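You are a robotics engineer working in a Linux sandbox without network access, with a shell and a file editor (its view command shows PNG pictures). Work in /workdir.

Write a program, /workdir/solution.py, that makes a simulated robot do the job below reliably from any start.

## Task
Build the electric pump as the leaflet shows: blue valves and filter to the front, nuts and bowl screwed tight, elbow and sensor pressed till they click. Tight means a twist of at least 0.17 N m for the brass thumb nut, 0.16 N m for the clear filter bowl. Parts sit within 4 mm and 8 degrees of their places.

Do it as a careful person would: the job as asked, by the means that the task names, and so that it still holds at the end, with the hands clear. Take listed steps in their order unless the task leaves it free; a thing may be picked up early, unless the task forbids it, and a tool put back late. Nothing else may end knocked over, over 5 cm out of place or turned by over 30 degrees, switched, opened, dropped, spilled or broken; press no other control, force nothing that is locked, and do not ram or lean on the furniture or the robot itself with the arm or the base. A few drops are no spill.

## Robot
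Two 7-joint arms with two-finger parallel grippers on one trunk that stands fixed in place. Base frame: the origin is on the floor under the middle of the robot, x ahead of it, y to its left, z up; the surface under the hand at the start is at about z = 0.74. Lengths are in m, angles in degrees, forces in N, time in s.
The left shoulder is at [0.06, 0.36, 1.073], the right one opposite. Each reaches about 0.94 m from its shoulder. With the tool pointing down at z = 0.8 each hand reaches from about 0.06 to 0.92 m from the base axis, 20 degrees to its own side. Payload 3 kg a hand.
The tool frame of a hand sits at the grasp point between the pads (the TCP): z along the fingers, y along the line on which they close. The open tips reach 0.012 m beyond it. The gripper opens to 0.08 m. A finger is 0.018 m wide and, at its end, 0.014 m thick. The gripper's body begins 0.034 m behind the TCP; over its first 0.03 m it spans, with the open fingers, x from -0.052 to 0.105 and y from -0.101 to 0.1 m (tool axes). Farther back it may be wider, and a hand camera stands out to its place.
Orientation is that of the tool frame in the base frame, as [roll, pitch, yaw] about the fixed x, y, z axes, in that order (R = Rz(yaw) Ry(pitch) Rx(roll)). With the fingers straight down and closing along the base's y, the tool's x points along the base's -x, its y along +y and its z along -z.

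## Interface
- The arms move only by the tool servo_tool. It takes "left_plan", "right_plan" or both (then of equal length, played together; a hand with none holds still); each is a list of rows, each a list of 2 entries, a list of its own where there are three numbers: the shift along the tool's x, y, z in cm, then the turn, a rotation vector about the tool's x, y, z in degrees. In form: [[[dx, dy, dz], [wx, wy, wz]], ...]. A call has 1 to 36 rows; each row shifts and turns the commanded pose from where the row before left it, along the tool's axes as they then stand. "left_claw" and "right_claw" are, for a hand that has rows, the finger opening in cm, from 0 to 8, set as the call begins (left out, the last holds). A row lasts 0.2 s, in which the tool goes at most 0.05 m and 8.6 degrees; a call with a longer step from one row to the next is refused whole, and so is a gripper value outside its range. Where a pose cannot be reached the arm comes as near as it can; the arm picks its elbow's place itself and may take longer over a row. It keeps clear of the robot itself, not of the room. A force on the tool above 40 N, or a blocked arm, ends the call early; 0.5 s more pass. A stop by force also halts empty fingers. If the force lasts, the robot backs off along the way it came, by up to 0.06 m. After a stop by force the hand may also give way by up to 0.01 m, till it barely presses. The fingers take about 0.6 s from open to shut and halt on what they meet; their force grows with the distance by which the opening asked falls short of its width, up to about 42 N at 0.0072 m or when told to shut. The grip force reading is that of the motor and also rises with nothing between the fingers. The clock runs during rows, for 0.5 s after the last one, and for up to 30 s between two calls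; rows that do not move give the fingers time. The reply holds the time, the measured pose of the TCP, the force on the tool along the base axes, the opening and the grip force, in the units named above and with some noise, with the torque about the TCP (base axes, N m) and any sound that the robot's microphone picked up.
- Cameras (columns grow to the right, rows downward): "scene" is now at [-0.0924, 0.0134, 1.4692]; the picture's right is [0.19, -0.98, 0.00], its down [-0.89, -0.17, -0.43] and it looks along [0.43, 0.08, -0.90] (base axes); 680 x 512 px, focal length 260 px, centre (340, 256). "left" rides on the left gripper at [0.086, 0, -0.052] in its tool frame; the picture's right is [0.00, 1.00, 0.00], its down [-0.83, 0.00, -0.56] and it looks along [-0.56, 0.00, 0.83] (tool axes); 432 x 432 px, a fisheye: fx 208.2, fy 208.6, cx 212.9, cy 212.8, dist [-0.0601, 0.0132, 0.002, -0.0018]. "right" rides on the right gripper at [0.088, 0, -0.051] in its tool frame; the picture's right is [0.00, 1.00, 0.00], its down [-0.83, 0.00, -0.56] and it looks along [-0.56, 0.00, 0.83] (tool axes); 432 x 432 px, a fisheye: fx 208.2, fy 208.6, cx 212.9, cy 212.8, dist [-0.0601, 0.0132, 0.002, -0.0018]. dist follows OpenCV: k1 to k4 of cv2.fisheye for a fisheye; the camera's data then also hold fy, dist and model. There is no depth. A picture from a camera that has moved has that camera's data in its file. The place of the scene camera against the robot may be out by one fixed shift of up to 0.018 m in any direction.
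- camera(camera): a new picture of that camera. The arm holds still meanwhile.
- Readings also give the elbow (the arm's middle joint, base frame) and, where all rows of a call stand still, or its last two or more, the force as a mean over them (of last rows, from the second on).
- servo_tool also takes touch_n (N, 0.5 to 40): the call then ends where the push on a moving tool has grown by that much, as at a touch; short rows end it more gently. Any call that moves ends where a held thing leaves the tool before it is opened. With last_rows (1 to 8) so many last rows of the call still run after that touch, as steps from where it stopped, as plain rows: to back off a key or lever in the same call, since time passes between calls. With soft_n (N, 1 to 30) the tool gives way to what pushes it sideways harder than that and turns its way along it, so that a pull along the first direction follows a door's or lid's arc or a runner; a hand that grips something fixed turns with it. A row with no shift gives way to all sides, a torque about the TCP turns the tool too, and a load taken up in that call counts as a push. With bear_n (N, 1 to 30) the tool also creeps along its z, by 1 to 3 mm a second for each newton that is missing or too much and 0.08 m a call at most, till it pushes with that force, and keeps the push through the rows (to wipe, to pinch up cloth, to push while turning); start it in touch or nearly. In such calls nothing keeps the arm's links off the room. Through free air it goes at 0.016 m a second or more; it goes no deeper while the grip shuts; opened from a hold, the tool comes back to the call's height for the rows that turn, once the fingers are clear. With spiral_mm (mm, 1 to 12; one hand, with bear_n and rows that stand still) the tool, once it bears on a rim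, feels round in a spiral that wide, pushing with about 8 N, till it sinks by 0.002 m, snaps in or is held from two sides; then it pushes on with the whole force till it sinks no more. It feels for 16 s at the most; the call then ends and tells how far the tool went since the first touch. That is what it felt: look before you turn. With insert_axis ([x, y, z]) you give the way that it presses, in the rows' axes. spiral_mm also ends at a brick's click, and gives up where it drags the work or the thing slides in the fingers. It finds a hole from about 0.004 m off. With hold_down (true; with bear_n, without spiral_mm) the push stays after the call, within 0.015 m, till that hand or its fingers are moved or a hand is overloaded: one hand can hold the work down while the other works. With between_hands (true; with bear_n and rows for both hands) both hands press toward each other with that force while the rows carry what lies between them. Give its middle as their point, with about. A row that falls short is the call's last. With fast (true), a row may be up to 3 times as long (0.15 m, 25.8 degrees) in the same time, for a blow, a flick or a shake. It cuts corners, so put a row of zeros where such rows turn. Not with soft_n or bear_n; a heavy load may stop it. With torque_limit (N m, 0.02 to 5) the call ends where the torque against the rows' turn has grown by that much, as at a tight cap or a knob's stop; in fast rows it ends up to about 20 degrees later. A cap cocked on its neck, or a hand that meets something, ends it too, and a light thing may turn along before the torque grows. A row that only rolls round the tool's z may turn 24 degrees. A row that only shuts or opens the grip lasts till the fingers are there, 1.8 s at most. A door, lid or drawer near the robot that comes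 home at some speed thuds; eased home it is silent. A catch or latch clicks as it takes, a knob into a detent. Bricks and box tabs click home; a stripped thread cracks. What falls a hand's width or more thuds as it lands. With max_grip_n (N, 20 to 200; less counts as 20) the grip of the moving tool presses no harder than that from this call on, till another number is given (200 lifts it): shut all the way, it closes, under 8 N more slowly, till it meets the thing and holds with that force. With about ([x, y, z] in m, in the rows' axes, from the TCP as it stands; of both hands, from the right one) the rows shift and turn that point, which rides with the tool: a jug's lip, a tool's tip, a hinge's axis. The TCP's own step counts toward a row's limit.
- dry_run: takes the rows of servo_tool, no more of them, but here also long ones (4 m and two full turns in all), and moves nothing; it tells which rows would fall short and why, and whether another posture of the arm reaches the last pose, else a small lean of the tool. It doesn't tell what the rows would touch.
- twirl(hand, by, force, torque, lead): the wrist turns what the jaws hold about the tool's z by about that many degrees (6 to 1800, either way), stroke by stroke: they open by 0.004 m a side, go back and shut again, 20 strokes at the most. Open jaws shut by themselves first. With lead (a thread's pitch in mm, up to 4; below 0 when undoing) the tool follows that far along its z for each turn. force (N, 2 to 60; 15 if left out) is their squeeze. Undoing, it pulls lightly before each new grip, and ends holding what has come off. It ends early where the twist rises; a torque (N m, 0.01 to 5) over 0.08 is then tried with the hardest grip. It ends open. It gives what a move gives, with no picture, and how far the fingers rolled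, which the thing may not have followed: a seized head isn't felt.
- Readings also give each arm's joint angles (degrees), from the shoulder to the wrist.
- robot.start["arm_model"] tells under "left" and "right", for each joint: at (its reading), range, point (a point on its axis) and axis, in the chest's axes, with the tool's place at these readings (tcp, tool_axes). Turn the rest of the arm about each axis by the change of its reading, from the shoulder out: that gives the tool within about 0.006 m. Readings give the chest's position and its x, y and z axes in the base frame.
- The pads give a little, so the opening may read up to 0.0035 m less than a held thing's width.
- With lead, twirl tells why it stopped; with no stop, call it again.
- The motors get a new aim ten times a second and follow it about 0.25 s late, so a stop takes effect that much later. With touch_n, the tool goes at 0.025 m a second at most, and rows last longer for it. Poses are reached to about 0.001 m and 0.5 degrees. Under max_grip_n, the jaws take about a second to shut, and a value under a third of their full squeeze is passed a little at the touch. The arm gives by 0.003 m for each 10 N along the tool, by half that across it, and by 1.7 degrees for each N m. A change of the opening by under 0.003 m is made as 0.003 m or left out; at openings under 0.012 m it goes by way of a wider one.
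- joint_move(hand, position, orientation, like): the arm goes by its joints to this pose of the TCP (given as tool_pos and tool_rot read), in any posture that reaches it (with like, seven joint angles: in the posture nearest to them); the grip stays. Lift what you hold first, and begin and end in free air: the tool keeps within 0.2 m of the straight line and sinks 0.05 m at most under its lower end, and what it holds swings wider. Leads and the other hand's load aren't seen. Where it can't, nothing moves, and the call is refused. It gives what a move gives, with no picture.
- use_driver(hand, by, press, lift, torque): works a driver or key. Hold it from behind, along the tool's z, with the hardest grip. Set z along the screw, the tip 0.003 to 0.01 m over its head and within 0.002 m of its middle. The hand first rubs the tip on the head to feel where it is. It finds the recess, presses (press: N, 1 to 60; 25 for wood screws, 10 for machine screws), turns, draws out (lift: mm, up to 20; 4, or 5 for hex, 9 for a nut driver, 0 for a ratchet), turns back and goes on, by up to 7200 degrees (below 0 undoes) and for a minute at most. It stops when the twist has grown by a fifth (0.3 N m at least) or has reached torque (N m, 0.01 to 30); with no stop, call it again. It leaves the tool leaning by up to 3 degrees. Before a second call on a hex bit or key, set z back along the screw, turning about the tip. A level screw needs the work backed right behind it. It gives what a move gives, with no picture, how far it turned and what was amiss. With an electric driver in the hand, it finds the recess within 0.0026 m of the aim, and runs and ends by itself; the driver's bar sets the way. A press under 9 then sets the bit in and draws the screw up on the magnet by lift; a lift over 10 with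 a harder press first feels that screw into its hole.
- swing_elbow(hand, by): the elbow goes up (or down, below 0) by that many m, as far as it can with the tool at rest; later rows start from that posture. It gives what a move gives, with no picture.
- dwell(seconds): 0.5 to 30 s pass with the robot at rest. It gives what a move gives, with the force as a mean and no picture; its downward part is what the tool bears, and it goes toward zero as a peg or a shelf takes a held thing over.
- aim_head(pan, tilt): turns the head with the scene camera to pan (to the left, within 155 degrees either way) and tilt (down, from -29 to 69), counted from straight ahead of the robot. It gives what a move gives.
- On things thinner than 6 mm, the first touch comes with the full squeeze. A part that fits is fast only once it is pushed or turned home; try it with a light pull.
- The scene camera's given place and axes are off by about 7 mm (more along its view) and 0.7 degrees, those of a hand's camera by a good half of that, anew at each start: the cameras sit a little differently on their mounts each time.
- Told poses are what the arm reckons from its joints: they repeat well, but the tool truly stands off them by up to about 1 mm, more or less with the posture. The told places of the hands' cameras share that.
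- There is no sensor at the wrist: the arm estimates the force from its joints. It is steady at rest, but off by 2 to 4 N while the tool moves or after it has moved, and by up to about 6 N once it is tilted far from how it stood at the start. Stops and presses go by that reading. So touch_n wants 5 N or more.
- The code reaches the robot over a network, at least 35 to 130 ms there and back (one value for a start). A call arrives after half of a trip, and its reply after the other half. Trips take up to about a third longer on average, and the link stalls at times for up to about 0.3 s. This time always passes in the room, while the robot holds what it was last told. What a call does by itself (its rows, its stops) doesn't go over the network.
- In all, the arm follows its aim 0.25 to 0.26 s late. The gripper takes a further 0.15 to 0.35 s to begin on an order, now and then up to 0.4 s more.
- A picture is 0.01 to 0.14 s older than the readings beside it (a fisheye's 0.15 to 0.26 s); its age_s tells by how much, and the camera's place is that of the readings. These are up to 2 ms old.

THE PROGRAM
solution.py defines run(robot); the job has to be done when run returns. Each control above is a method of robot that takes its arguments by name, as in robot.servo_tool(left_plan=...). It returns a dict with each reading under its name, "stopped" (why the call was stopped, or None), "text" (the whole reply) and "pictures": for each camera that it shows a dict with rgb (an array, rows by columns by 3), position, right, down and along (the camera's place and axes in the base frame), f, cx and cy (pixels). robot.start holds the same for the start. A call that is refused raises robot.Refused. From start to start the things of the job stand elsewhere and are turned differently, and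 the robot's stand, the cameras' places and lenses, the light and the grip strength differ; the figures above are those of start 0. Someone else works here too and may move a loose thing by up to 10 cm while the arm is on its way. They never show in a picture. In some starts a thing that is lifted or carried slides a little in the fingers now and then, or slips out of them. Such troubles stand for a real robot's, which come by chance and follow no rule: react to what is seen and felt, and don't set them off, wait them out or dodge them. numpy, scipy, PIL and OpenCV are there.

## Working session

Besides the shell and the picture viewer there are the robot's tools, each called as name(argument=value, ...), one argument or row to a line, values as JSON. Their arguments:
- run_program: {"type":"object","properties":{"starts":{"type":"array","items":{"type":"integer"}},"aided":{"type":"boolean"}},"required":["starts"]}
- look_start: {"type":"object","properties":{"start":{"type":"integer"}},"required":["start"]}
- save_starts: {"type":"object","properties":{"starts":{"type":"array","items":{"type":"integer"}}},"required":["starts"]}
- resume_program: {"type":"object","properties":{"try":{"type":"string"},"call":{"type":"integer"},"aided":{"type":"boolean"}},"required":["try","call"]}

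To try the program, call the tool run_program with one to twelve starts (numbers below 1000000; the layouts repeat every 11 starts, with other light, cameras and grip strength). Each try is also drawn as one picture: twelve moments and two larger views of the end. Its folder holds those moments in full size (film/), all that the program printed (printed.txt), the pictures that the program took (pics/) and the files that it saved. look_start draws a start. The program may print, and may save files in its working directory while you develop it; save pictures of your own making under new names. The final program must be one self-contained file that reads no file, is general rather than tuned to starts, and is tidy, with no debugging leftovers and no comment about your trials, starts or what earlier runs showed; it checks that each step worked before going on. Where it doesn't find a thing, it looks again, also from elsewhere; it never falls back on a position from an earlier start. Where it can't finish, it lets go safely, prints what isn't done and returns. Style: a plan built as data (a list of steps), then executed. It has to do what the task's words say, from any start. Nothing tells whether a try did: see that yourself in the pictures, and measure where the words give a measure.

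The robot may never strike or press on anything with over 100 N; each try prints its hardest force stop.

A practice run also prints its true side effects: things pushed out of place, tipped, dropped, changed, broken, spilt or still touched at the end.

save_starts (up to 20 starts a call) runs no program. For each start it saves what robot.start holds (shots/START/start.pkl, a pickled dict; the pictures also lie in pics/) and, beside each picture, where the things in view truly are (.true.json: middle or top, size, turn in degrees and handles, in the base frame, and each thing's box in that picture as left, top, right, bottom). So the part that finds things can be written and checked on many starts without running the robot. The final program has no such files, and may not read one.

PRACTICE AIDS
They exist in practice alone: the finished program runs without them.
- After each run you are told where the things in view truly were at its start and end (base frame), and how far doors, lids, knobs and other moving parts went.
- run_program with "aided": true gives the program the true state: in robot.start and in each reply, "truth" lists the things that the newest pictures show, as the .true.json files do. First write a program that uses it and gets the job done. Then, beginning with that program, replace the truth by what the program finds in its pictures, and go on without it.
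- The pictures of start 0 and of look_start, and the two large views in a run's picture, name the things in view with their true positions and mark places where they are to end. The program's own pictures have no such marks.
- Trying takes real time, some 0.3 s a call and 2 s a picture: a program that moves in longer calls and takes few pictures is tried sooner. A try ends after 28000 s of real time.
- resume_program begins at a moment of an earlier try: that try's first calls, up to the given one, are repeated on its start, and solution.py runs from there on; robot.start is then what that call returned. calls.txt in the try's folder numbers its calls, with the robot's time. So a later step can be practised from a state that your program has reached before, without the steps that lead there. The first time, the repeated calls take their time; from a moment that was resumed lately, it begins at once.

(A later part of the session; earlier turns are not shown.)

```bash
cd /workdir; cat src/d_room.py src/e_arm.py src/f_grasp.py
```

```text
# ---------------------------------------------------------------- room for the hands

def loft(step, *sections):
    """Points on the skin of a body that runs through rectangles (z, x0, x1, y0, y1)."""
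    def through(a, b):
        return np.linspace(a, b, int(np.ceil((b - a) / step)) + 1)

    sections, points = np.array(sections, float), []
    levels = through(sections[0, 0], sections[-1, 0])
    for z in levels:
        x0, x1, y0, y1 = (np.interp(z, sections[:, 0], column) for column in sections.T[1:])
        points += [(x, y, z) for x in through(x0, x1) for y in through(y0, y1)
                   if z in levels[[0, -1]] or x in (x0, x1) or y in (y0, y1)]
    return np.array(points)


def tube(radius, a, b):
    """Points on the skin of a cylinder between two points."""
    way = np.subtract(b, a)
    skin = cylinder(radius, 0, np.linalg.norm(way), None, step=10, lines="bt")
    return apply(shift(a) @ swing(Z, way), np.vstack([skin.skin[:, :3], skin.edges[:, :3]]))


FINGER_TIP, PAD_MIDDLE, PAD_HALF, WIDEST = 12.2, 3, 8.5, 80
FINGER = loft(3, (-34, -10.5, 10.5, 6, 25), (-21, -10, 10, 4, 24.5), (-5, -9, 9, 0, 14.3), (FINGER_TIP, -9, 9, 0, 14))
PALM = np.vstack([loft(5, (-105, -23, 23, -104, 104), (-72, -21, 21, -104, 104), (-61, -19, 19, -102, 102),
                       (-38, -18, 18, -101, 101), (-34, -16, 16, -100, 100)),
                  loft(5, (-105, -32, 32, -65, 65), (-80, -30, 30, -45, 45), (-72, -25, 25, -45, 45)),
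                  loft(8, (-142, -24, 24, 40, 95), (-105, -24, 24, 40, 95)),
                  loft(5, (-88, -53, -22, -17.5, 17.5), (-44.5, -53, -22, -17.5, 17.5)),
                  loft(5, (-105, 32, 109, -15, 15), (-80, 32, 109, -15, 15), (-73, 58, 108, -15, 15),
                       (-59, 76, 107, -15, 15), (-50, 88, 104, -15, 15))])
WRIST = np.vstack([tube(46, (88, 0, -82), (88, 0, 106)), tube(50, (0, -48, 0), (0, 124, 0))])
SLEEVE = np.vstack([tube(40, (0, 84, 0), (-220, 50, 0)), tube(56, (-150, 0, 0), (-400, 0, 0))])


def fingers(opening):
    return np.vstack([(FINGER + (0, opening / 2, 0)) * (1, side, 1) for side in (1, -1)])


def hand(*openings):
    return np.vstack([PALM] + [fingers(min(opening, WIDEST)) for opening in openings])


def outposts(opening):
    """A few outer points of the hand, for a quick first test."""
    tips = [(x, side * (opening / 2 + y), z) for x in (-9, 9) for y in (0, 14) for z in (-6, FINGER_TIP) for side in (1, -1)]
    palm = [(x, y, z) for x, z in ((-16, -34), (16, -34), (-19, -61), (19, -61)) for y in range(-100, 101, 40)]
    return np.array(tips + palm + [(x, y, z) for x, z in ((-53, -44.5), (-42, -44.5), (106, -50)) for y in (-17, 17)], float)


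# The table's front edge, the walls and the place of the other kit, in the pump's frame.
TABLE_FRONT, BACK_WALL = -195, 252
FURNITURE = Shape(block(1400, 40, -STAND_HEIGHT, 900, None, (0, BACK_WALL + 20), step=500),
                  block(40, 600, -STAND_HEIGHT, 900, None, (-615, 0), step=500),
                  block(200, 600, -STAND_HEIGHT, 30, None, (660, 100), step=500))


class Terrain:
    """A height map of the bench.  What is clear of it stays clear on the way straight up."""

    CORNER, SIZE = np.array([-620, -260]), np.array([1320, 540])
    MARGINS = (1, 2, 3, 5, 8, 14)

    def __init__(self, pump, things):
        self.frame = shift(*-self.CORNER, pump[2, 3]) @ inverse(pump)
        self.table = pump[2, 3] - STAND_HEIGHT
        tops = []
        for shape, pose in [(FURNITURE, pump)] + things:
            for solid in shape.solids:
                corners = apply(self.frame @ pose, solid.corners)
                tops.append((corners[:, 2].max(), corners[:, :2]))
        heights = np.full(self.SIZE[::-1], self.table, np.float32)
        heights[:TABLE_FRONT - self.CORNER[1]] -= 30
        for top, outline in sorted(tops, key=lambda t: t[0]):
            cv2.fillConvexPoly(heights, cv2.convexHull(np.rint(outline * 16).astype(np.int32)), float(top), shift=4)
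        self.maps = {0: heights}
        for margin in range(1, self.MARGINS[-1] + 1):
            heights = cv2.dilate(heights, cv2.getStructuringElement(cv2.MORPH_CROSS if margin % 2 else cv2.MORPH_RECT, (3, 3)))
            if margin in self.MARGINS:
                self.maps[margin] = heights

    def cell(self, points):
        cell = np.clip(points[..., :2] + 0.5, 0, self.SIZE - 1).astype(int)
        return cell[..., 1], cell[..., 0]

    def over(self, points, margin):
        """How high points in the map's frame are above all that lies within the margin of them."""
        return points[..., 2] - self.maps[margin][self.cell(points)]

    def height(self, points, margin=0):
        """The height of the map at the points."""
        return self.maps[margin][self.cell(apply(self.frame, points))]

    def level_radius(self, points):
        """How far round the points the map stays at one height."""
        level = cv2.morphologyEx(self.maps[0], cv2.MORPH_GRADIENT, np.ones((3, 3))) < 1
        return cv2.distanceTransform(np.uint8(level), cv2.DIST_L2, 3)[self.cell(apply(self.frame, points))]

    def room(self, points, pose=np.eye(4)):
        """The widest margin that all the points keep."""
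        points = apply(self.frame @ pose, points)
        for margin in self.MARGINS[::-1]:
            points = points[self.over(points, margin) < margin]
            if not len(points):
                return margin
        return 0

    def hits(self, points, pose):
        return self.over(apply(self.frame @ pose, points), 0).min() < -1

    def may_fit(self, points, poses):
        poses = (self.frame @ poses).astype(np.float32)
        points = points.astype(np.float32) @ poses[:, :3, :3].transpose(0, 2, 1) + poses[:, None, :3, 3]
        return self.over(points, 1).min(1) >= 1


# ---------------------------------------------------------------- arms

UPPER_ARM, FOREARM, FOREARM_CRANK, WRIST_OFFSET, HAND_LENGTH = 326.6, 392.8, 12.1, 88, 207
ROW_SHIFT, ROW_TURN, ROWS_PER_CALL = 45, 8, 36
TRAVEL_HEIGHT, ARM_ROOM = 50, 5
STILL = [[0, 0, 0], [0, 0, 0]]


def row_between(a, b):
    step = inverse(a) @ b
    return [(step[:3, 3] / 10).tolist(), rotvec(step).tolist()]


Posture = collections.namedtuple("Posture", "slack wrist outward forearm elbow twist")


class Arm:
    """One arm: its readings, its reach and its moves."""

    def __init__(self, robot, name):
        self.robot, self.name, self.eye = robot, name, Eye()
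        model = robot.start["arm_model"][name]
        self.shoulder = (np.array(model["point"][0]) + robot.start["chest position"]) * 1000
        sense = -np.sign(np.dot(model["axis"][6], model["tool_axes"][2]))
        self.twist_range = sorted(sense * np.array(model["range"][6]))
        self.clicks = 0
        self.read(robot.start)

    def read(self, reply):
        self.tool = shift(np.array(reply[self.name + "_tool_pos"]) * 1000)
        self.tool[:3, :3] = Rotation.from_euler("xyz", reply[self.name + "_tool_rot"], degrees=True).as_matrix()
        self.opening = reply[self.name + "_width"] * 1000
        self.elbow = np.array(reply[self.name + "_elbow"]) * 1000
        self.clicks += "snap" in str(reply.get("heard"))
        return reply

    def look(self):
        return Picture(self.robot.camera(camera=self.name)["pictures"][self.name], self.eye, self.tool, self.opening)

    def posture(self, tools):
        """How the arm stands for tool poses when its elbow is up, and the slack that is left to the joints."""
        x, z = tools[..., :3, 0], tools[..., :3, 2]
        flange = tools[..., :3, 3] - HAND_LENGTH * z
        forearm = unit(flange - self.shoulder)
        for _ in range(6):
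            outward = unit(forearm - z * (forearm * z).sum(-1, keepdims=True))
            wrist = flange - WRIST_OFFSET * outward
            span = np.linalg.norm(wrist - self.shoulder, axis=-1, keepdims=True)
            line = (wrist - self.shoulder) / span
            up = unit(Z - line * line[..., 2:])
            slope = np.arccos(np.clip((FOREARM ** 2 + span ** 2 - UPPER_ARM ** 2) / (2 * FOREARM * span), -1, 1))
            forearm = line * np.cos(slope + np.radians(FOREARM_CRANK)) - up * np.sin(slope + np.radians(FOREARM_CRANK))
        elbow = wrist - FOREARM * (line * np.cos(slope) - up * np.sin(slope))
        low, high = self.twist_range
        middle = (low + high) / 2
        twist = np.degrees(np.arctan2((np.cross(outward, x) * z).sum(-1), -(outward * x).sum(-1)))
        twist = (twist - middle + 180) % 360 - 180 + middle
        bend = angle_between(forearm, z)
        roll = angle_between(np.cross(forearm, z), np.cross(line, -up))
        slack = np.min([UPPER_ARM + FOREARM - 4 - span[..., 0], span[..., 0] - 260, bend - 10, 165 - bend,
                        120 - roll, twist - low - 6, high - 6 - twist], axis=0)
        return Posture(slack, wrist, outward, forearm, elbow, twist)

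    def slack(self, tools):
        return self.posture(tools).slack

    def links(self, tool):
        """Points on the wrist and the forearm."""
        posture = self.posture(tool)
        hinge = np.cross(tool[:3, 2], posture.outward)
        return posture.wrist + np.vstack([points @ [axis, hinge, np.cross(axis, hinge)]
                                          for points, axis in ((WRIST, posture.outward), (SLEEVE, posture.forearm))])

    def between(self, a, b, step=ROW_SHIFT, angle=ROW_TURN):
        """The poses on the way from a to b.  A long way turns as the last joint allows."""
        leans = [swing(-Z, p[:3, 2]) for p in (a, b)]
        spins = [heading(-(inverse(lean) @ p)[:3, 0]) for lean, p in zip(leans, (a, b))]
        bearings = [heading(p[:3, 3] - self.shoulder) for p in (a, b)]
        short = swerve(a, b) < 20 and abs(bearings[1] - bearings[0]) < 20
        wanted = 0 if short else np.diff(self.posture(np.array([a, b])).twist + bearings)[0]
        spin = (spins[1] - spins[0] - wanted + 180) % 360 - 180 + wanted
        first, last = rotvec(leans[0]), rotvec(leans[1])
        n = int(max(distance(a, b) / step, (abs(spin) + np.linalg.norm(last - first)) / angle)) + 1
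        return [shift(a[:3, 3] + t * (b[:3, 3] - a[:3, 3])) @ turn(first + t * (last - first))
                @ turn(Z, spins[0] + t * spin) @ DOWN for t in np.arange(1, n + 1) / n]

    def servo(self, rows, opening=None, **options):
        options[self.name + "_plan"] = rows
        if opening is not None:
            options[self.name + "_claw"] = float(np.clip(opening, 0, 80)) / 10
        return self.read(self.robot.servo_tool(**options))

    def follow(self, poses, **options):
        """Moves through the poses; tells why it stopped, or None."""
        while poses:
            poses = self.between(self.tool, poses[0], ROW_SHIFT + 4, ROW_TURN + 0.5) + poses[1:]
            way, poses = [self.tool] + poses[:ROWS_PER_CALL], poses[ROWS_PER_CALL:]
            stopped = self.servo([row_between(a, b) for a, b in zip(way, way[1:])], **options)["stopped"]
            if stopped:
                return stopped
            if distance(self.tool, way[-1]) > 15 or swerve(self.tool, way[-1]) > 4:
                return "the arm fell short"
        return None

    def move(self, goal, step=ROW_SHIFT, **options):
        return self.follow(self.between(self.tool, goal, step), **options)

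    def above(self, pose, height):
        """The pose raised by the height, or by as much of it as is in reach."""
        poses = np.array([raised(pose, lift) for lift in np.linspace(0, height, 8)])
        slack = self.slack(poses)
        return poses[np.minimum.accumulate(slack) >= min(0, slack[0])][-1]

    def route(self, goal, terrain, points):
        """A way up, across and down to the goal that keeps the points (tool frame) clear; None if there is none."""
        def clear(poses, margin):
            return all(apply(p, points)[:, 2].min() > terrain.table + TRAVEL_HEIGHT and terrain.room(points, p) >= margin
                       and terrain.room(self.links(p)) >= max(margin, ARM_ROOM) for p in poses)

        def column(pose):
            poses = np.array([raised(pose, lift) for lift in range(0, 300, 15)])
            return poses[np.minimum.accumulate(self.slack(poses)) > floor]

        start = self.tool
        floor = min(0, self.slack(start), self.slack(goal)) - 2
        toward = unit(((start + goal)[:3, 3] / 2 - self.shoulder) * (1, 1, 0))
        for margin in (14, 8, 5, 2):
            ends = [[p for p in column(pose) if clear([p], margin)] for pose in (start, goal)]
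            if not all(ends):
                continue
            for detour, level in itertools.product((False, True), np.arange(780, 1150, 25)):
                stops = [min(poses, key=lambda p: abs(p[2, 3] - level)) for poses in ends]
                if detour:
                    middle = self.between(*stops, 15)
                    spin = turn(Z, heading(-middle[len(middle) // 2][:3, 0]))
                    stops.insert(1, shift(*(self.shoulder + 540 * toward)[:2], level) @ spin @ DOWN)
                pairs = list(zip(stops, stops[1:]))
                legs = [self.between(start, stops[0], 25), *(self.between(a, b) for a, b in pairs),
                        self.between(stops[-1], goal, 25)]
                if (self.slack(np.vstack(legs)).min() > floor and clear(np.vstack(legs[1:-1]), margin)
                        and all(clear(self.between(a, b, margin + 2, margin / 3), margin) for a, b in pairs)):
                    return [pose for leg in legs for pose in leg + leg[-1:] * (len(leg) > 1)]
        return None


# ---------------------------------------------------------------- choosing a grasp

@dataclass(frozen=True)
class Grips:
    """The ways to hold a kind of part: tool poses in the part's frame, widths and costs."""
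    poses: np.ndarray
    widths: np.ndarray
    costs: np.ndarray


@functools.cache
def grips_of(kind):
    poses, widths, costs = [], [], []
    for hold in kind.holds:
        low, high = hold.z
        line = np.linspace(low, high, 25)
        spots = np.array([(x, 0, z) for z in line for x in np.linspace(-0.5, 0.5, 31 if hold.length else 1) * hold.length])
        heights = np.linspace(low - 4, high + 5.5, min(14, int(high - low + 9.5) + 1))
        asides = (0, -10, 10, -20, 20) if hold.length > 50 else (0, -3, 3, -6, 6, -7.5, 7.5)
        closings = [c + half for c in hold.closing for half in (0, 180)] if hold.closing else [90]
        for closing in closings:
            frame = shift(*hold.at, 0) @ turn(Z, closing - 90)
            near = np.vstack([fingers(hold.width + 0.6), PALM[::5]])
            for height, aside, tilt in itertools.product(heights, asides, range(-180, 180, 10)):
                pad = shift(aside, 0, height) @ turn(Y, tilt) @ DOWN
                touched = spots[np.abs(apply(inverse(pad), spots)).max(1) < PAD_HALF]
                overlap = np.ptp(touched[:, 2]) if len(touched) else 0
                pose = frame @ pad @ shift(0, 0, -PAD_MIDDLE)
                if overlap >= min(4.5, 0.55 * (high - low)) and not kind.shape.meets(apply(pose, near)):
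                    poses.append(pose)
                    widths.append(hold.width)
                    costs.append(hold.cost + 0.35 * max(0, min(high - low, 11) - overlap) + 2 * abs(aside) / asides[-1]
                                 + 0.05 * abs(height - (low + high) / 2) + 0.01 * abs(closing - closings[0]) % 1.8)
    return Grips(np.array(poses), np.array(widths), np.array(costs))


def likenesses(kind, pose):
    """The poses that look the same as this one."""
    if kind.turns:
        spins = np.arange(kind.turns) * 360 / kind.turns
    else:
        spins = heading(pose[2, :2]) + np.arange(0, 360, 10)
    same = [pose @ turn(Z, spin) for spin in spins]
    if kind.two_faced:
        same += [p @ shift(kind.shape.centre) @ turn(X, 180) @ shift(-kind.shape.centre) for p in same]
    return np.array(same)


def nearest_likeness(kind, pose, other):
    """Of the poses that look like the first, the one that is turned least against the other."""
    same = likenesses(kind, pose)
    best = same[(same[:, :3, :3] * other[:3, :3]).sum((1, 2)).argmax()]
    return best if kind.turns else best @ turn(Z, heading((inverse(best) @ other)[:3, 0]))


STEEPEST = 90
TAKING_GAP, LEAVING_GAP, TWIRLING_GAP = 6, 4, 16
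HOVER = 55


class Station:
    """What it costs an arm to have a part in its fingers at one place, for every grip.

    A quick estimate is made for all grips at once; the room for the whole hand is only
    measured for those that come into question.  Where the part is to be screwed on by the
    length of a thread, the tool has to stand on its axis and needs room all round.
    """

    def __init__(self, arm, grips, poses, terrain, gap=TAKING_GAP, lift=HOVER, extra=0, thread=0):
        self.arm, self.grips, self.poses, self.terrain, self.gap, self.thread = arm, grips, poses, terrain, gap, thread
        self.known = {}
        self.costs = np.full((len(grips.costs), len(poses)), np.inf)
        downward = -grips.poses[:, :3, 2] @ poses[:, 2, :3].T
        slant = np.abs(grips.poses[:, :3, 1] @ poses[:, 2, :3].T)
        allowed = (downward >= np.cos(np.radians(3 if thread else STEEPEST + 1))) & (slant < 0.25)
        if thread:
            allowed &= np.linalg.norm(grips.poses[:, :2, 3], axis=1, keepdims=True) < 2.5
        for width in np.unique(grips.widths):
            g, p = np.nonzero(allowed & (grips.widths == width)[:, None])
            tools = poses[p] @ grips.poses[g]
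            keep = terrain.may_fit(outposts(width + gap), tools)
            g, p, tools = g[keep], p[keep], tools[keep]
            slack = np.min([arm.slack(raised(tools, up)) for up in (0, lift / 2, lift)], axis=0)
            lean = np.degrees(np.arccos(np.minimum(downward[g, p], 1)))
            cost = lean / 30 + (lean / 35) ** 2 + 10 * slant[g, p] + 0.1 * np.maximum(0, 15 - slack)
            self.costs[g, p] = np.where(slack > 0, cost, np.inf)
        self.costs += extra

    def best(self, grip):
        """The cost and the part's pose for the best use of a grip."""
        if grip not in self.known:
            best = np.inf, None
            width = self.grips.widths[grip]
            points = hand(width, width + self.gap)
            if self.thread:
                sweep = [apply(shift(0, 0, self.thread) @ turn(Z, spin), fingers(width + TWIRLING_GAP)) for spin in range(0, 180, 20)]
                points = np.vstack([points, *sweep])
            for p in np.argsort(self.costs[grip]):
                if self.costs[grip, p] >= best[0]:
                    break
                tool = self.poses[p] @ self.grips.poses[grip]
                room = min(self.terrain.room(points, tool), self.terrain.room(PALM, tool) - 1)
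                arm_room = self.terrain.room(self.arm.links(tool)) if room > 0 else 0
                if arm_room >= ARM_ROOM:
                    cost = self.costs[grip, p] + 2.5 / room + 4 / self.terrain.room(PALM, tool) + 28 / arm_room - 2
                    best = min(best, (cost, self.poses[p]), key=lambda b: b[0])
            self.known[grip] = best
        return self.known[grip]


@dataclass
class Transfer:
    """One arm takes a part that has the pose start and lets go of it at the pose end."""
    cost: float
    arm: Arm
    grip: np.ndarray
    width: float
    start: np.ndarray
    end: np.ndarray
    final: bool = True


def link(sources, targets, limit=np.inf):
    """The best transfer under the limit between the stations, which are listed arm by arm, or None."""
    grips, best = sources[0].grips, None
    bounds = np.array([grips.costs + a.costs.min(1) + b.costs.min(1) + 1 for a, b in zip(sources, targets)])
    for side, grip in zip(*np.unravel_index(np.argsort(bounds, axis=None), bounds.shape)):
        source, target = sources[side], targets[side]
        if bounds[side, grip] >= limit:
            break
        taking, start = source.best(grip)
        if grips.costs[grip] + taking + target.costs[grip].min() < limit:
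            leaving, end = target.best(grip)
            cost = grips.costs[grip] + taking + leaving
            if cost < limit:
                limit, best = cost, Transfer(cost, source.arm, grips.poses[grip], grips.widths[grip], start, end)
    return best


@dataclass
class Slide:
    """One arm sets a fingertip on a part and draws it along the way."""
    cost: float
    arm: Arm
    tool: np.ndarray
    way: np.ndarray


def fingertip_on(points, angles):
    """Poses of the open hand, tilted, slanted and spun by the angles, whose lowest corner rests on the points."""
    tools = np.tile(np.eye(4), (len(points), 1, 1))
    tools[:, :3, :3] = Rotation.from_euler("yxz", angles, degrees=True).as_matrix() @ DOWN[:3, :3]
    corners = np.array([(x, y, FINGER_TIP) for x in (-8, 8) for y in (-53, 53)])
    lowest = corners[(tools[:, 2, :3] @ corners.T).argmin(1)]
    tools[:, :3, 3] = points - np.einsum("nij,nj->ni", tools[:, :3, :3], lowest)
    return tools


def find_slide(arm, part, way, terrain):
    """The best slide along the way that a random search turns up, or None."""
    shape, random = part.kind.shape, np.random.default_rng(0)
    skin = apply(part.pose, shape.skin[:, :3])
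    depth = np.min([s.gap(apply(inverse(part.pose), skin - 4 * Z)) for s in shape.solids], axis=0)
    top = skin[skin[:, 2] > skin[:, 2].max() - 3]
    top = top[np.argsort(depth[skin[:, 2] > skin[:, 2].max() - 3] + 0.02 * np.linalg.norm(top - part.centre, axis=1))]
    top, points, found = top[:max(1, len(top) // 2)], hand(WIDEST), []
    stops = [shift(way * t) for t in np.linspace(0, 1, 2 + int(np.linalg.norm(way) / 15))]
    angles = random.uniform((-50, -40, 0), (50, 40, 360), (30000, 3))
    for spread in (6, 3, 1.5, 0):
        touched = top[random.integers(len(top), size=len(angles))]
        tools = fingertip_on(touched, angles)
        slack = np.min([arm.slack(move @ tools) for move in (stops[0], stops[-1], shift(0, 0, HOVER))], axis=0)
        costs = (np.hypot(*angles.T[:2]) / 12 + 0.1 * np.maximum(0, 15 - slack)
                 + 4 * np.linalg.norm((touched - part.centre)[:, :2], axis=1) / shape.radius)
        order = np.argsort(costs)[slack[np.argsort(costs)] > 0]
        for move in (stops[0], stops[-1]):
            order = order[terrain.may_fit(outposts(WIDEST), move @ tools[order])]
        for i in np.r_[order[:100], random.permutation(order[100:])[:300]]:
            room = terrain.MARGINS[-1]
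            for tool in (move @ tools[i] for move in stops):
                room = min(room, terrain.room(points, tool) + 2) if room > 2 else room
                room = min(room, terrain.room(arm.links(tool))) if room > 2 else room
            found.append((costs[i] + 60 / (room + 0.1), room, angles[i], tools[i]))
        found = sorted(found, key=lambda f: f[0])[:20]
        if not found:
            return None
        angles = np.repeat([f[2] for f in found], 100, axis=0) + random.normal(0, spread, (100 * len(found), 3))
    return next((Slide(cost, arm, tool, way) for cost, room, _, tool in found if room >= ARM_ROOM), None)
```

```bash
cd /workdir; cat src/g_bench.py src/h_plan.py
```

```text
# ---------------------------------------------------------------- what is known of the bench

class Bench:
    """The places of the furnishings and of the parts, as far as they have been seen."""

    def __init__(self, pump, mat, kit):
        self.pump, self.mat, self.leaflets = pump, mat, []
        self.kit = collections.Counter(kit)
        self.loose, self.built, self.refuted = [], [], []

    def missing(self):
        return self.kit - collections.Counter(p.kind for p in self.loose + self.built)

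    def things(self, *but):
        return [(STAND, self.pump), (MAT, self.mat)] + [p.thing for p in self.loose + self.built if p not in but]

    def terrain(self, *but):
        return Terrain(self.pump, self.things(*but) + [(LEAFLET_ROOM, pose) for pose in self.leaflets])

    def screens(self, place=None, but=None):
        """The things that may hide something near the place."""
        things = self.things(but) + [(LEAFLET, pose) for pose in self.leaflets]
        return [(shape, pose) for shape, pose in things
                if place is None or np.linalg.norm(apply(pose, shape.centre) - place) < shape.radius + 110]

    def surfaces(self, places):
        """The tops on which a part may lie, from the table up: their heights and how far inside them the places are."""
        stack = max([self.pump[2, 3]] + [p.pose[2, 3] + p.kind.holds[0].z[1] for p in self.built if p.kind.holds[0].length])
        tops = [(raised(self.pump, -STAND_HEIGHT), (1e4, 1e4)), (raised(self.mat, MAT_HEIGHT), MAT_SIZE),
                (self.mat @ shift(RAILS), (16, 16)), (raised(self.pump, -80), (140, 84)),
                (raised(self.pump, stack - self.pump[2, 3]), (104, 56))]
        return [(top[2, 3], (np.divide(size, 2) - np.abs(apply(inverse(top), places)[..., :2])).min(-1)) for top, size in tops]

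    def levels(self, place):
        """The heights on which a part at the place may rest."""
        if any(np.linalg.norm(apply(inverse(self.mat), place)[:2] - at) < 6 for _, _, at in CUPS):
            return [self.mat[2, 3] + CUP_FLOOR]
        levels = []
        for height, inside in self.surfaces(place):
            if inside > -12:
                levels = [*levels, height] if inside < 12 else [height]
        return levels

    def cells(self):
        """A grid of places on the bench's surfaces, and which of them the walls and leaflets leave free."""
        grid = np.meshgrid(np.arange(-560, 560, CELL), np.arange(TABLE_FRONT - 5, BACK_WALL, CELL), [0])
        cells = apply(self.pump, np.stack(grid, -1)[:, :, 0])
        for height, inside in self.surfaces(cells):
            cells[inside > 0, 2] = height
        bare = Terrain(self.pump, [(LEAFLET_ROOM, pose) for pose in self.leaflets])
        return cells, bare.height(cells, 3) < bare.table + 1

    def review(self, pictures, part, closely=False):
        """Looks for a loose part where it was last seen, and forgets it if it is not there."""
        screens = self.screens(part.centre, part)
        views = best_views(pictures, part.centre, screens, 4)
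        if not views:
            return
        now = settle(views, part.kind, part.pose, screens)
        if closely or now.score < FAIR:
            now.score -= 0.01
            now = better(now, identify(views, part.kind, part.centre, self.levels(part.centre), screens))
        rivals = {p.kind for p in self.loose if p.kind.paints == part.kind.paints} - {part.kind} if closely else ()
        for kind in rivals:
            if identify(views, kind, part.centre, self.levels(part.centre), screens).score > now.score + 0.05:
                self.loose = [p for p in self.loose if p.kind is not kind or p.score > PLAIN]
                now.score = 0
        if now.score < POOR:
            self.forget(part)
        elif closely or len(views) > 1:
            part.pose, part.score = now.pose, now.score

    def forget(self, part):
        self.loose.remove(part)
        self.refuted.append(part)

    def update(self, pictures, focus=None, reach=np.inf, done=None):
        """Checks the loose parts within reach of the focus against the pictures and finds the missing ones there."""
        focus = self.pump[:3, 3] if focus is None else focus
        for part in [p for p in self.loose if p is not done and np.linalg.norm((p.centre - focus)[:2]) < 0.7 * reach]:
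            self.review(pictures, part)
        for large in (True, False):
            wanted = {kind: n for kind, n in self.missing().items() if (kind.shape.radius > 40) == large}
            if wanted:
                cells, usable = self.cells()
                usable &= np.linalg.norm((cells - focus)[..., :2], axis=-1) < reach
                if large or not self.built:
                    usable &= cells[..., 2] < self.pump[2, 3] - 1
                self.detect(pictures, wanted, cells, usable, FAINT if reach > 300 else FAIR)

    def vacant(self, kind, place):
        column = place + np.outer(range(2, 30, 4), Z)
        return (not any(p.kind.shape.meets(apply(inverse(p.pose), column)) for p in self.loose + self.built)
                and not any(p.kind is kind and np.linalg.norm((p.centre - place)[:2]) < 8 for p in self.refuted))

    def detect(self, pictures, wanted, cells, usable, least):
        """Adds to the loose parts the best matches for the wanted kinds (with their numbers) on the usable cells."""
        guesses = []
        for kind, places in likely_places(pictures, wanted, cells, usable, self.screens()).items():
            rivals = sum(n for other, n in wanted.items() if other.paints[0] == kind.paints[0])
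            places = list(itertools.islice((p for p in places if self.vacant(kind, p[1])), rivals + 2))
            for merit, place in places:
                screens = self.screens(place)
                views = best_views(pictures, place + Z * 17, screens, 4)
                if views and merit > 0.3 * places[:rivals][-1][0]:
                    part = identify(views, kind, place, self.levels(place), screens)
                    if POOR < part.score < PLAIN and np.linalg.norm((part.centre - place)[:2]) > 0.3 * kind.shape.radius + 3:
                        part = better(part, identify(views, kind, part.centre, self.levels(part.centre), screens))
                    guesses.append(part)
        for part in sorted(guesses, key=lambda p: -p.score):
            if part.score > least and self.missing()[part.kind] and not any(overlap(part, p) for p in self.loose + self.built):
                self.loose.append(part)

    def spots(self, terrain, kind, arms, count):
        """Free level places on which to set a part down, those first that the arms reach best."""
        cells, usable = self.cells()
        places = cells[::4, ::4][usable[::4, ::4]]
        room = terrain.level_radius(places) - kind.shape.radius
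        far = np.max([np.linalg.norm((places - arm.shoulder)[:, :2], axis=1) for arm in arms], axis=0)
        merit = np.minimum(room, 55) - 0.3 * np.maximum(far - 680, 0) - 0.02 * np.linalg.norm(places - self.pump[:3, 3], axis=1)
        merit[(room < 6) | (np.abs(terrain.height(places) - places[:, 2]) > 1)] = -np.inf
        for _ in range(count):
            if merit.max() > -np.inf:
                place = places[merit.argmax()]
                merit[np.linalg.norm(places - place, axis=1) < 70] = -np.inf
                yield place


# ---------------------------------------------------------------- the plan

@dataclass(frozen=True)
class Thread:
    """A screw joint: its length and pitch, and the twist with which it is tightened (N m)."""
    length: float
    pitch: float
    torque: float


@dataclass(frozen=True)
class Step:
    """A part goes to its seat, given in the pump's frame.

    It is guided over the last stretch, the entry, and may be let go by the drop above its
    seat where the hand has no room to follow.  A part with a thread is screwed down from
    its seat; one with a click is pressed till it snaps in.
    """
    name: str
    kind: Kind
    seat: tuple
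    entry: float
    drop: float = 0
    thread: Thread = None
    click: bool = False


NUT_THREAD, BOWL_THREAD = Thread(6.8, 1, 0.25), Thread(6.6, 3.3, 0.24)
PLAN = [
    Step("hub on the shaft", HUB, (0, 0, 0), entry=14, drop=10),
    Step("bearing on the hub", BEARING, (0, 0, 2.8), entry=14, drop=10),
    Step("housing on the studs", HOUSING, (0, 0, 0), entry=80, drop=16),
    Step("diaphragm on the housing", DIAPHRAGM, (0, 0, 19.8), entry=60, drop=4),
    Step("left piston", PISTON, (-16, 0, 19.8), entry=5),
    Step("right piston", PISTON, (16, 0, 19.8), entry=5),
    Step("valve plate, blue rings to the front", PLATE, (0, 0, 24.8), entry=55),
    Step("left blue valve", BLUE_VALVE, (-16, -12, 36.4), entry=6.4),
    Step("right blue valve", BLUE_VALVE, (16, -12, 36.4), entry=6.4),
    Step("left red valve", RED_VALVE, (-16, 12, 36.4), entry=6.4),
    Step("right red valve", RED_VALVE, (16, 12, 36.4), entry=6.4),
    Step("pump head, filter socket to the front", HEAD, (0, 0, 42.8), entry=37),
    Step("left thumb nut", NUT, (-42, 0, 69.5), entry=10, thread=NUT_THREAD),
    Step("right thumb nut", NUT, (42, 0, 69.5), entry=10, thread=NUT_THREAD),
    Step("filter in its socket", FILTER, (0, -48, 61), entry=13.5),
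    Step("bowl over the filter", BOWL, (0, -48, 73.7), entry=24, thread=BOWL_THREAD),
    Step("elbow in the rear port", ELBOW, (0, 41, 56.8), entry=14, click=True),
    Step("sensor in the middle port", SENSOR, (0, 0, 61.8), entry=8, click=True),
]

# The cost of a transfer above which a part is rather set down on the way, and the cost of doing so.
AWKWARD, DETOUR = 11, 4


def seat_station(arm, grips, step, pump, terrain):
    same = likenesses(step.kind, pump @ shift(step.seat))
    drops = np.linspace(0, step.drop, 5 if step.drop else 1)
    return Station(arm, grips, np.vstack([raised(same, drop) for drop in drops]), terrain, LEAVING_GAP,
                   max(HOVER, step.entry + 20), np.repeat(0.25 * drops, len(same)), step.thread.length if step.thread else 0)


def way_stations(bench, terrain, kind, arms):
    """Batches of poses in which a part may be set down, upright ones first."""
    for rests, count in ((kind.rests[:1], 3), ([rest for rest in kind.rests if abs(rest[0]) > 80], 2)):
        for place in bench.spots(terrain, kind, arms, count):
            poses = [pose for rest in rests for pose in resting_poses(kind, *rest)[::2 if kind.turns else 1]]
            yield [shift(place) @ pose for pose in poses]


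def stations_at(arms, kind, pose, terrain):
    return [Station(arm, grips_of(kind), likenesses(kind, pose), terrain) for arm in arms]


def taking_cost(arms, kind, pose, terrain):
    stations = stations_at(arms, kind, pose, terrain)
    transfer = link(stations, stations)
    return transfer.cost / 2 if transfer else np.inf


def choose_transfer(bench, arms, part, step, limit=AWKWARD):
    """The best transfer of the part to its seat or, if none costs less than the limit, to a place on the way."""
    kind, terrain = part.kind, bench.terrain(part)
    sources = stations_at(arms, kind, part.pose, terrain)
    seats = [seat_station(arm, grips_of(kind), step, bench.pump, terrain) for arm in arms]
    best = link(sources, seats) if limit else None
    if best and best.cost < limit or not link(sources, sources):
        return best
    for poses in way_stations(bench, terrain, kind, arms):
        for pose in poses:
            limit = best.cost - DETOUR if best else np.inf
            stations = stations_at(arms, kind, pose, terrain)
            first = link(sources, stations, limit - 1)
            if first:
                second = link(stations, seats, limit - first.cost)
                first.cost += DETOUR + (second.cost if second else 40 + angle_between(pose[:3, 2], Z) / 10)
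                first.final = False
                best = first if best is None or first.cost < best.cost else best
        if best and best.cost < 40:
            break
    return best


def slid(part, way, terrain):
    """The pose in which a part comes to rest when it is drawn along the way; None if it meets a step or stays on one."""
    corners = apply(part.pose, part.kind.shape.corners)
    skin = apply(part.pose, part.kind.shape.skin[:, :3])
    under = np.array([terrain.height(skin + t * way).max() for t in np.linspace(0, 1, 15)])
    ground = terrain.height(np.vstack([skin, corners]) + way, 3)
    if np.diff(under).max() > 1 or np.ptp(ground) > 1 or ground.max() < corners[:, 2].min() - 10:
        return None
    upward = part.pose[:3, 2] * np.sign(part.pose[2, 2])
    pose = shift(part.centre + way) @ (swing(upward, Z) if upward[2] > 0.75 else np.eye(4)) @ shift(-part.centre) @ part.pose
    return raised(pose, ground.max() - apply(pose, part.kind.shape.corners)[:, 2].min())


def choose_slide(bench, arms, part):
    """The best way to draw a part that cannot be taken to where it can, or None."""
    terrain, ways = bench.terrain(part), []
    for length in (20, 35, 50, 70, 95, 125):
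        for way in (apply(turn(Z, bearing), length * X) for bearing in range(0, 360, 24)):
            pose = slid(part, way, terrain)
            if pose is not None:
                ways.append((taking_cost(arms, part.kind, pose, terrain) + length / 50, way))
        if sum(cost < 7 for cost, _ in ways) > 1:
            break
    for cost, way in sorted(ways, key=lambda w: w[0])[:6]:
        slides = [find_slide(arm, part, way, terrain) for arm in arms if cost < np.inf]
        if any(slides):
            return min(filter(None, slides), key=lambda slide: slide.cost)
    return None


def choose(bench, arms, step):
    """What to do next for the step: a part and its transfer or slide.  It may be a part that is in the way."""
    parts = [part for part in bench.loose if part.kind is step.kind]
    options = [(part, choose_transfer(bench, arms, part, step)) for part in parts]
    part, transfer = min(options, key=lambda option: option[1].cost if option[1] else np.inf)
    if transfer:
        return part, transfer
    for part in parts:
        near = sorted((p for p in bench.loose if p is not part), key=lambda p: np.linalg.norm(p.centre - part.centre))[:4]
        for group in [[p] for p in near] + [near[:n] for n in (2, 3)]:
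            if taking_cost(arms, part.kind, part.pose, bench.terrain(part, *group)) < AWKWARD:
                for other in group:
                    transfer = choose_transfer(bench, arms, other, next(s for s in PLAN if s.kind is other.kind), 0)
                    if transfer:
                        return other, transfer
        slide = choose_slide(bench, arms, part)
        if slide:
            return part, slide
    return parts[0], None
```

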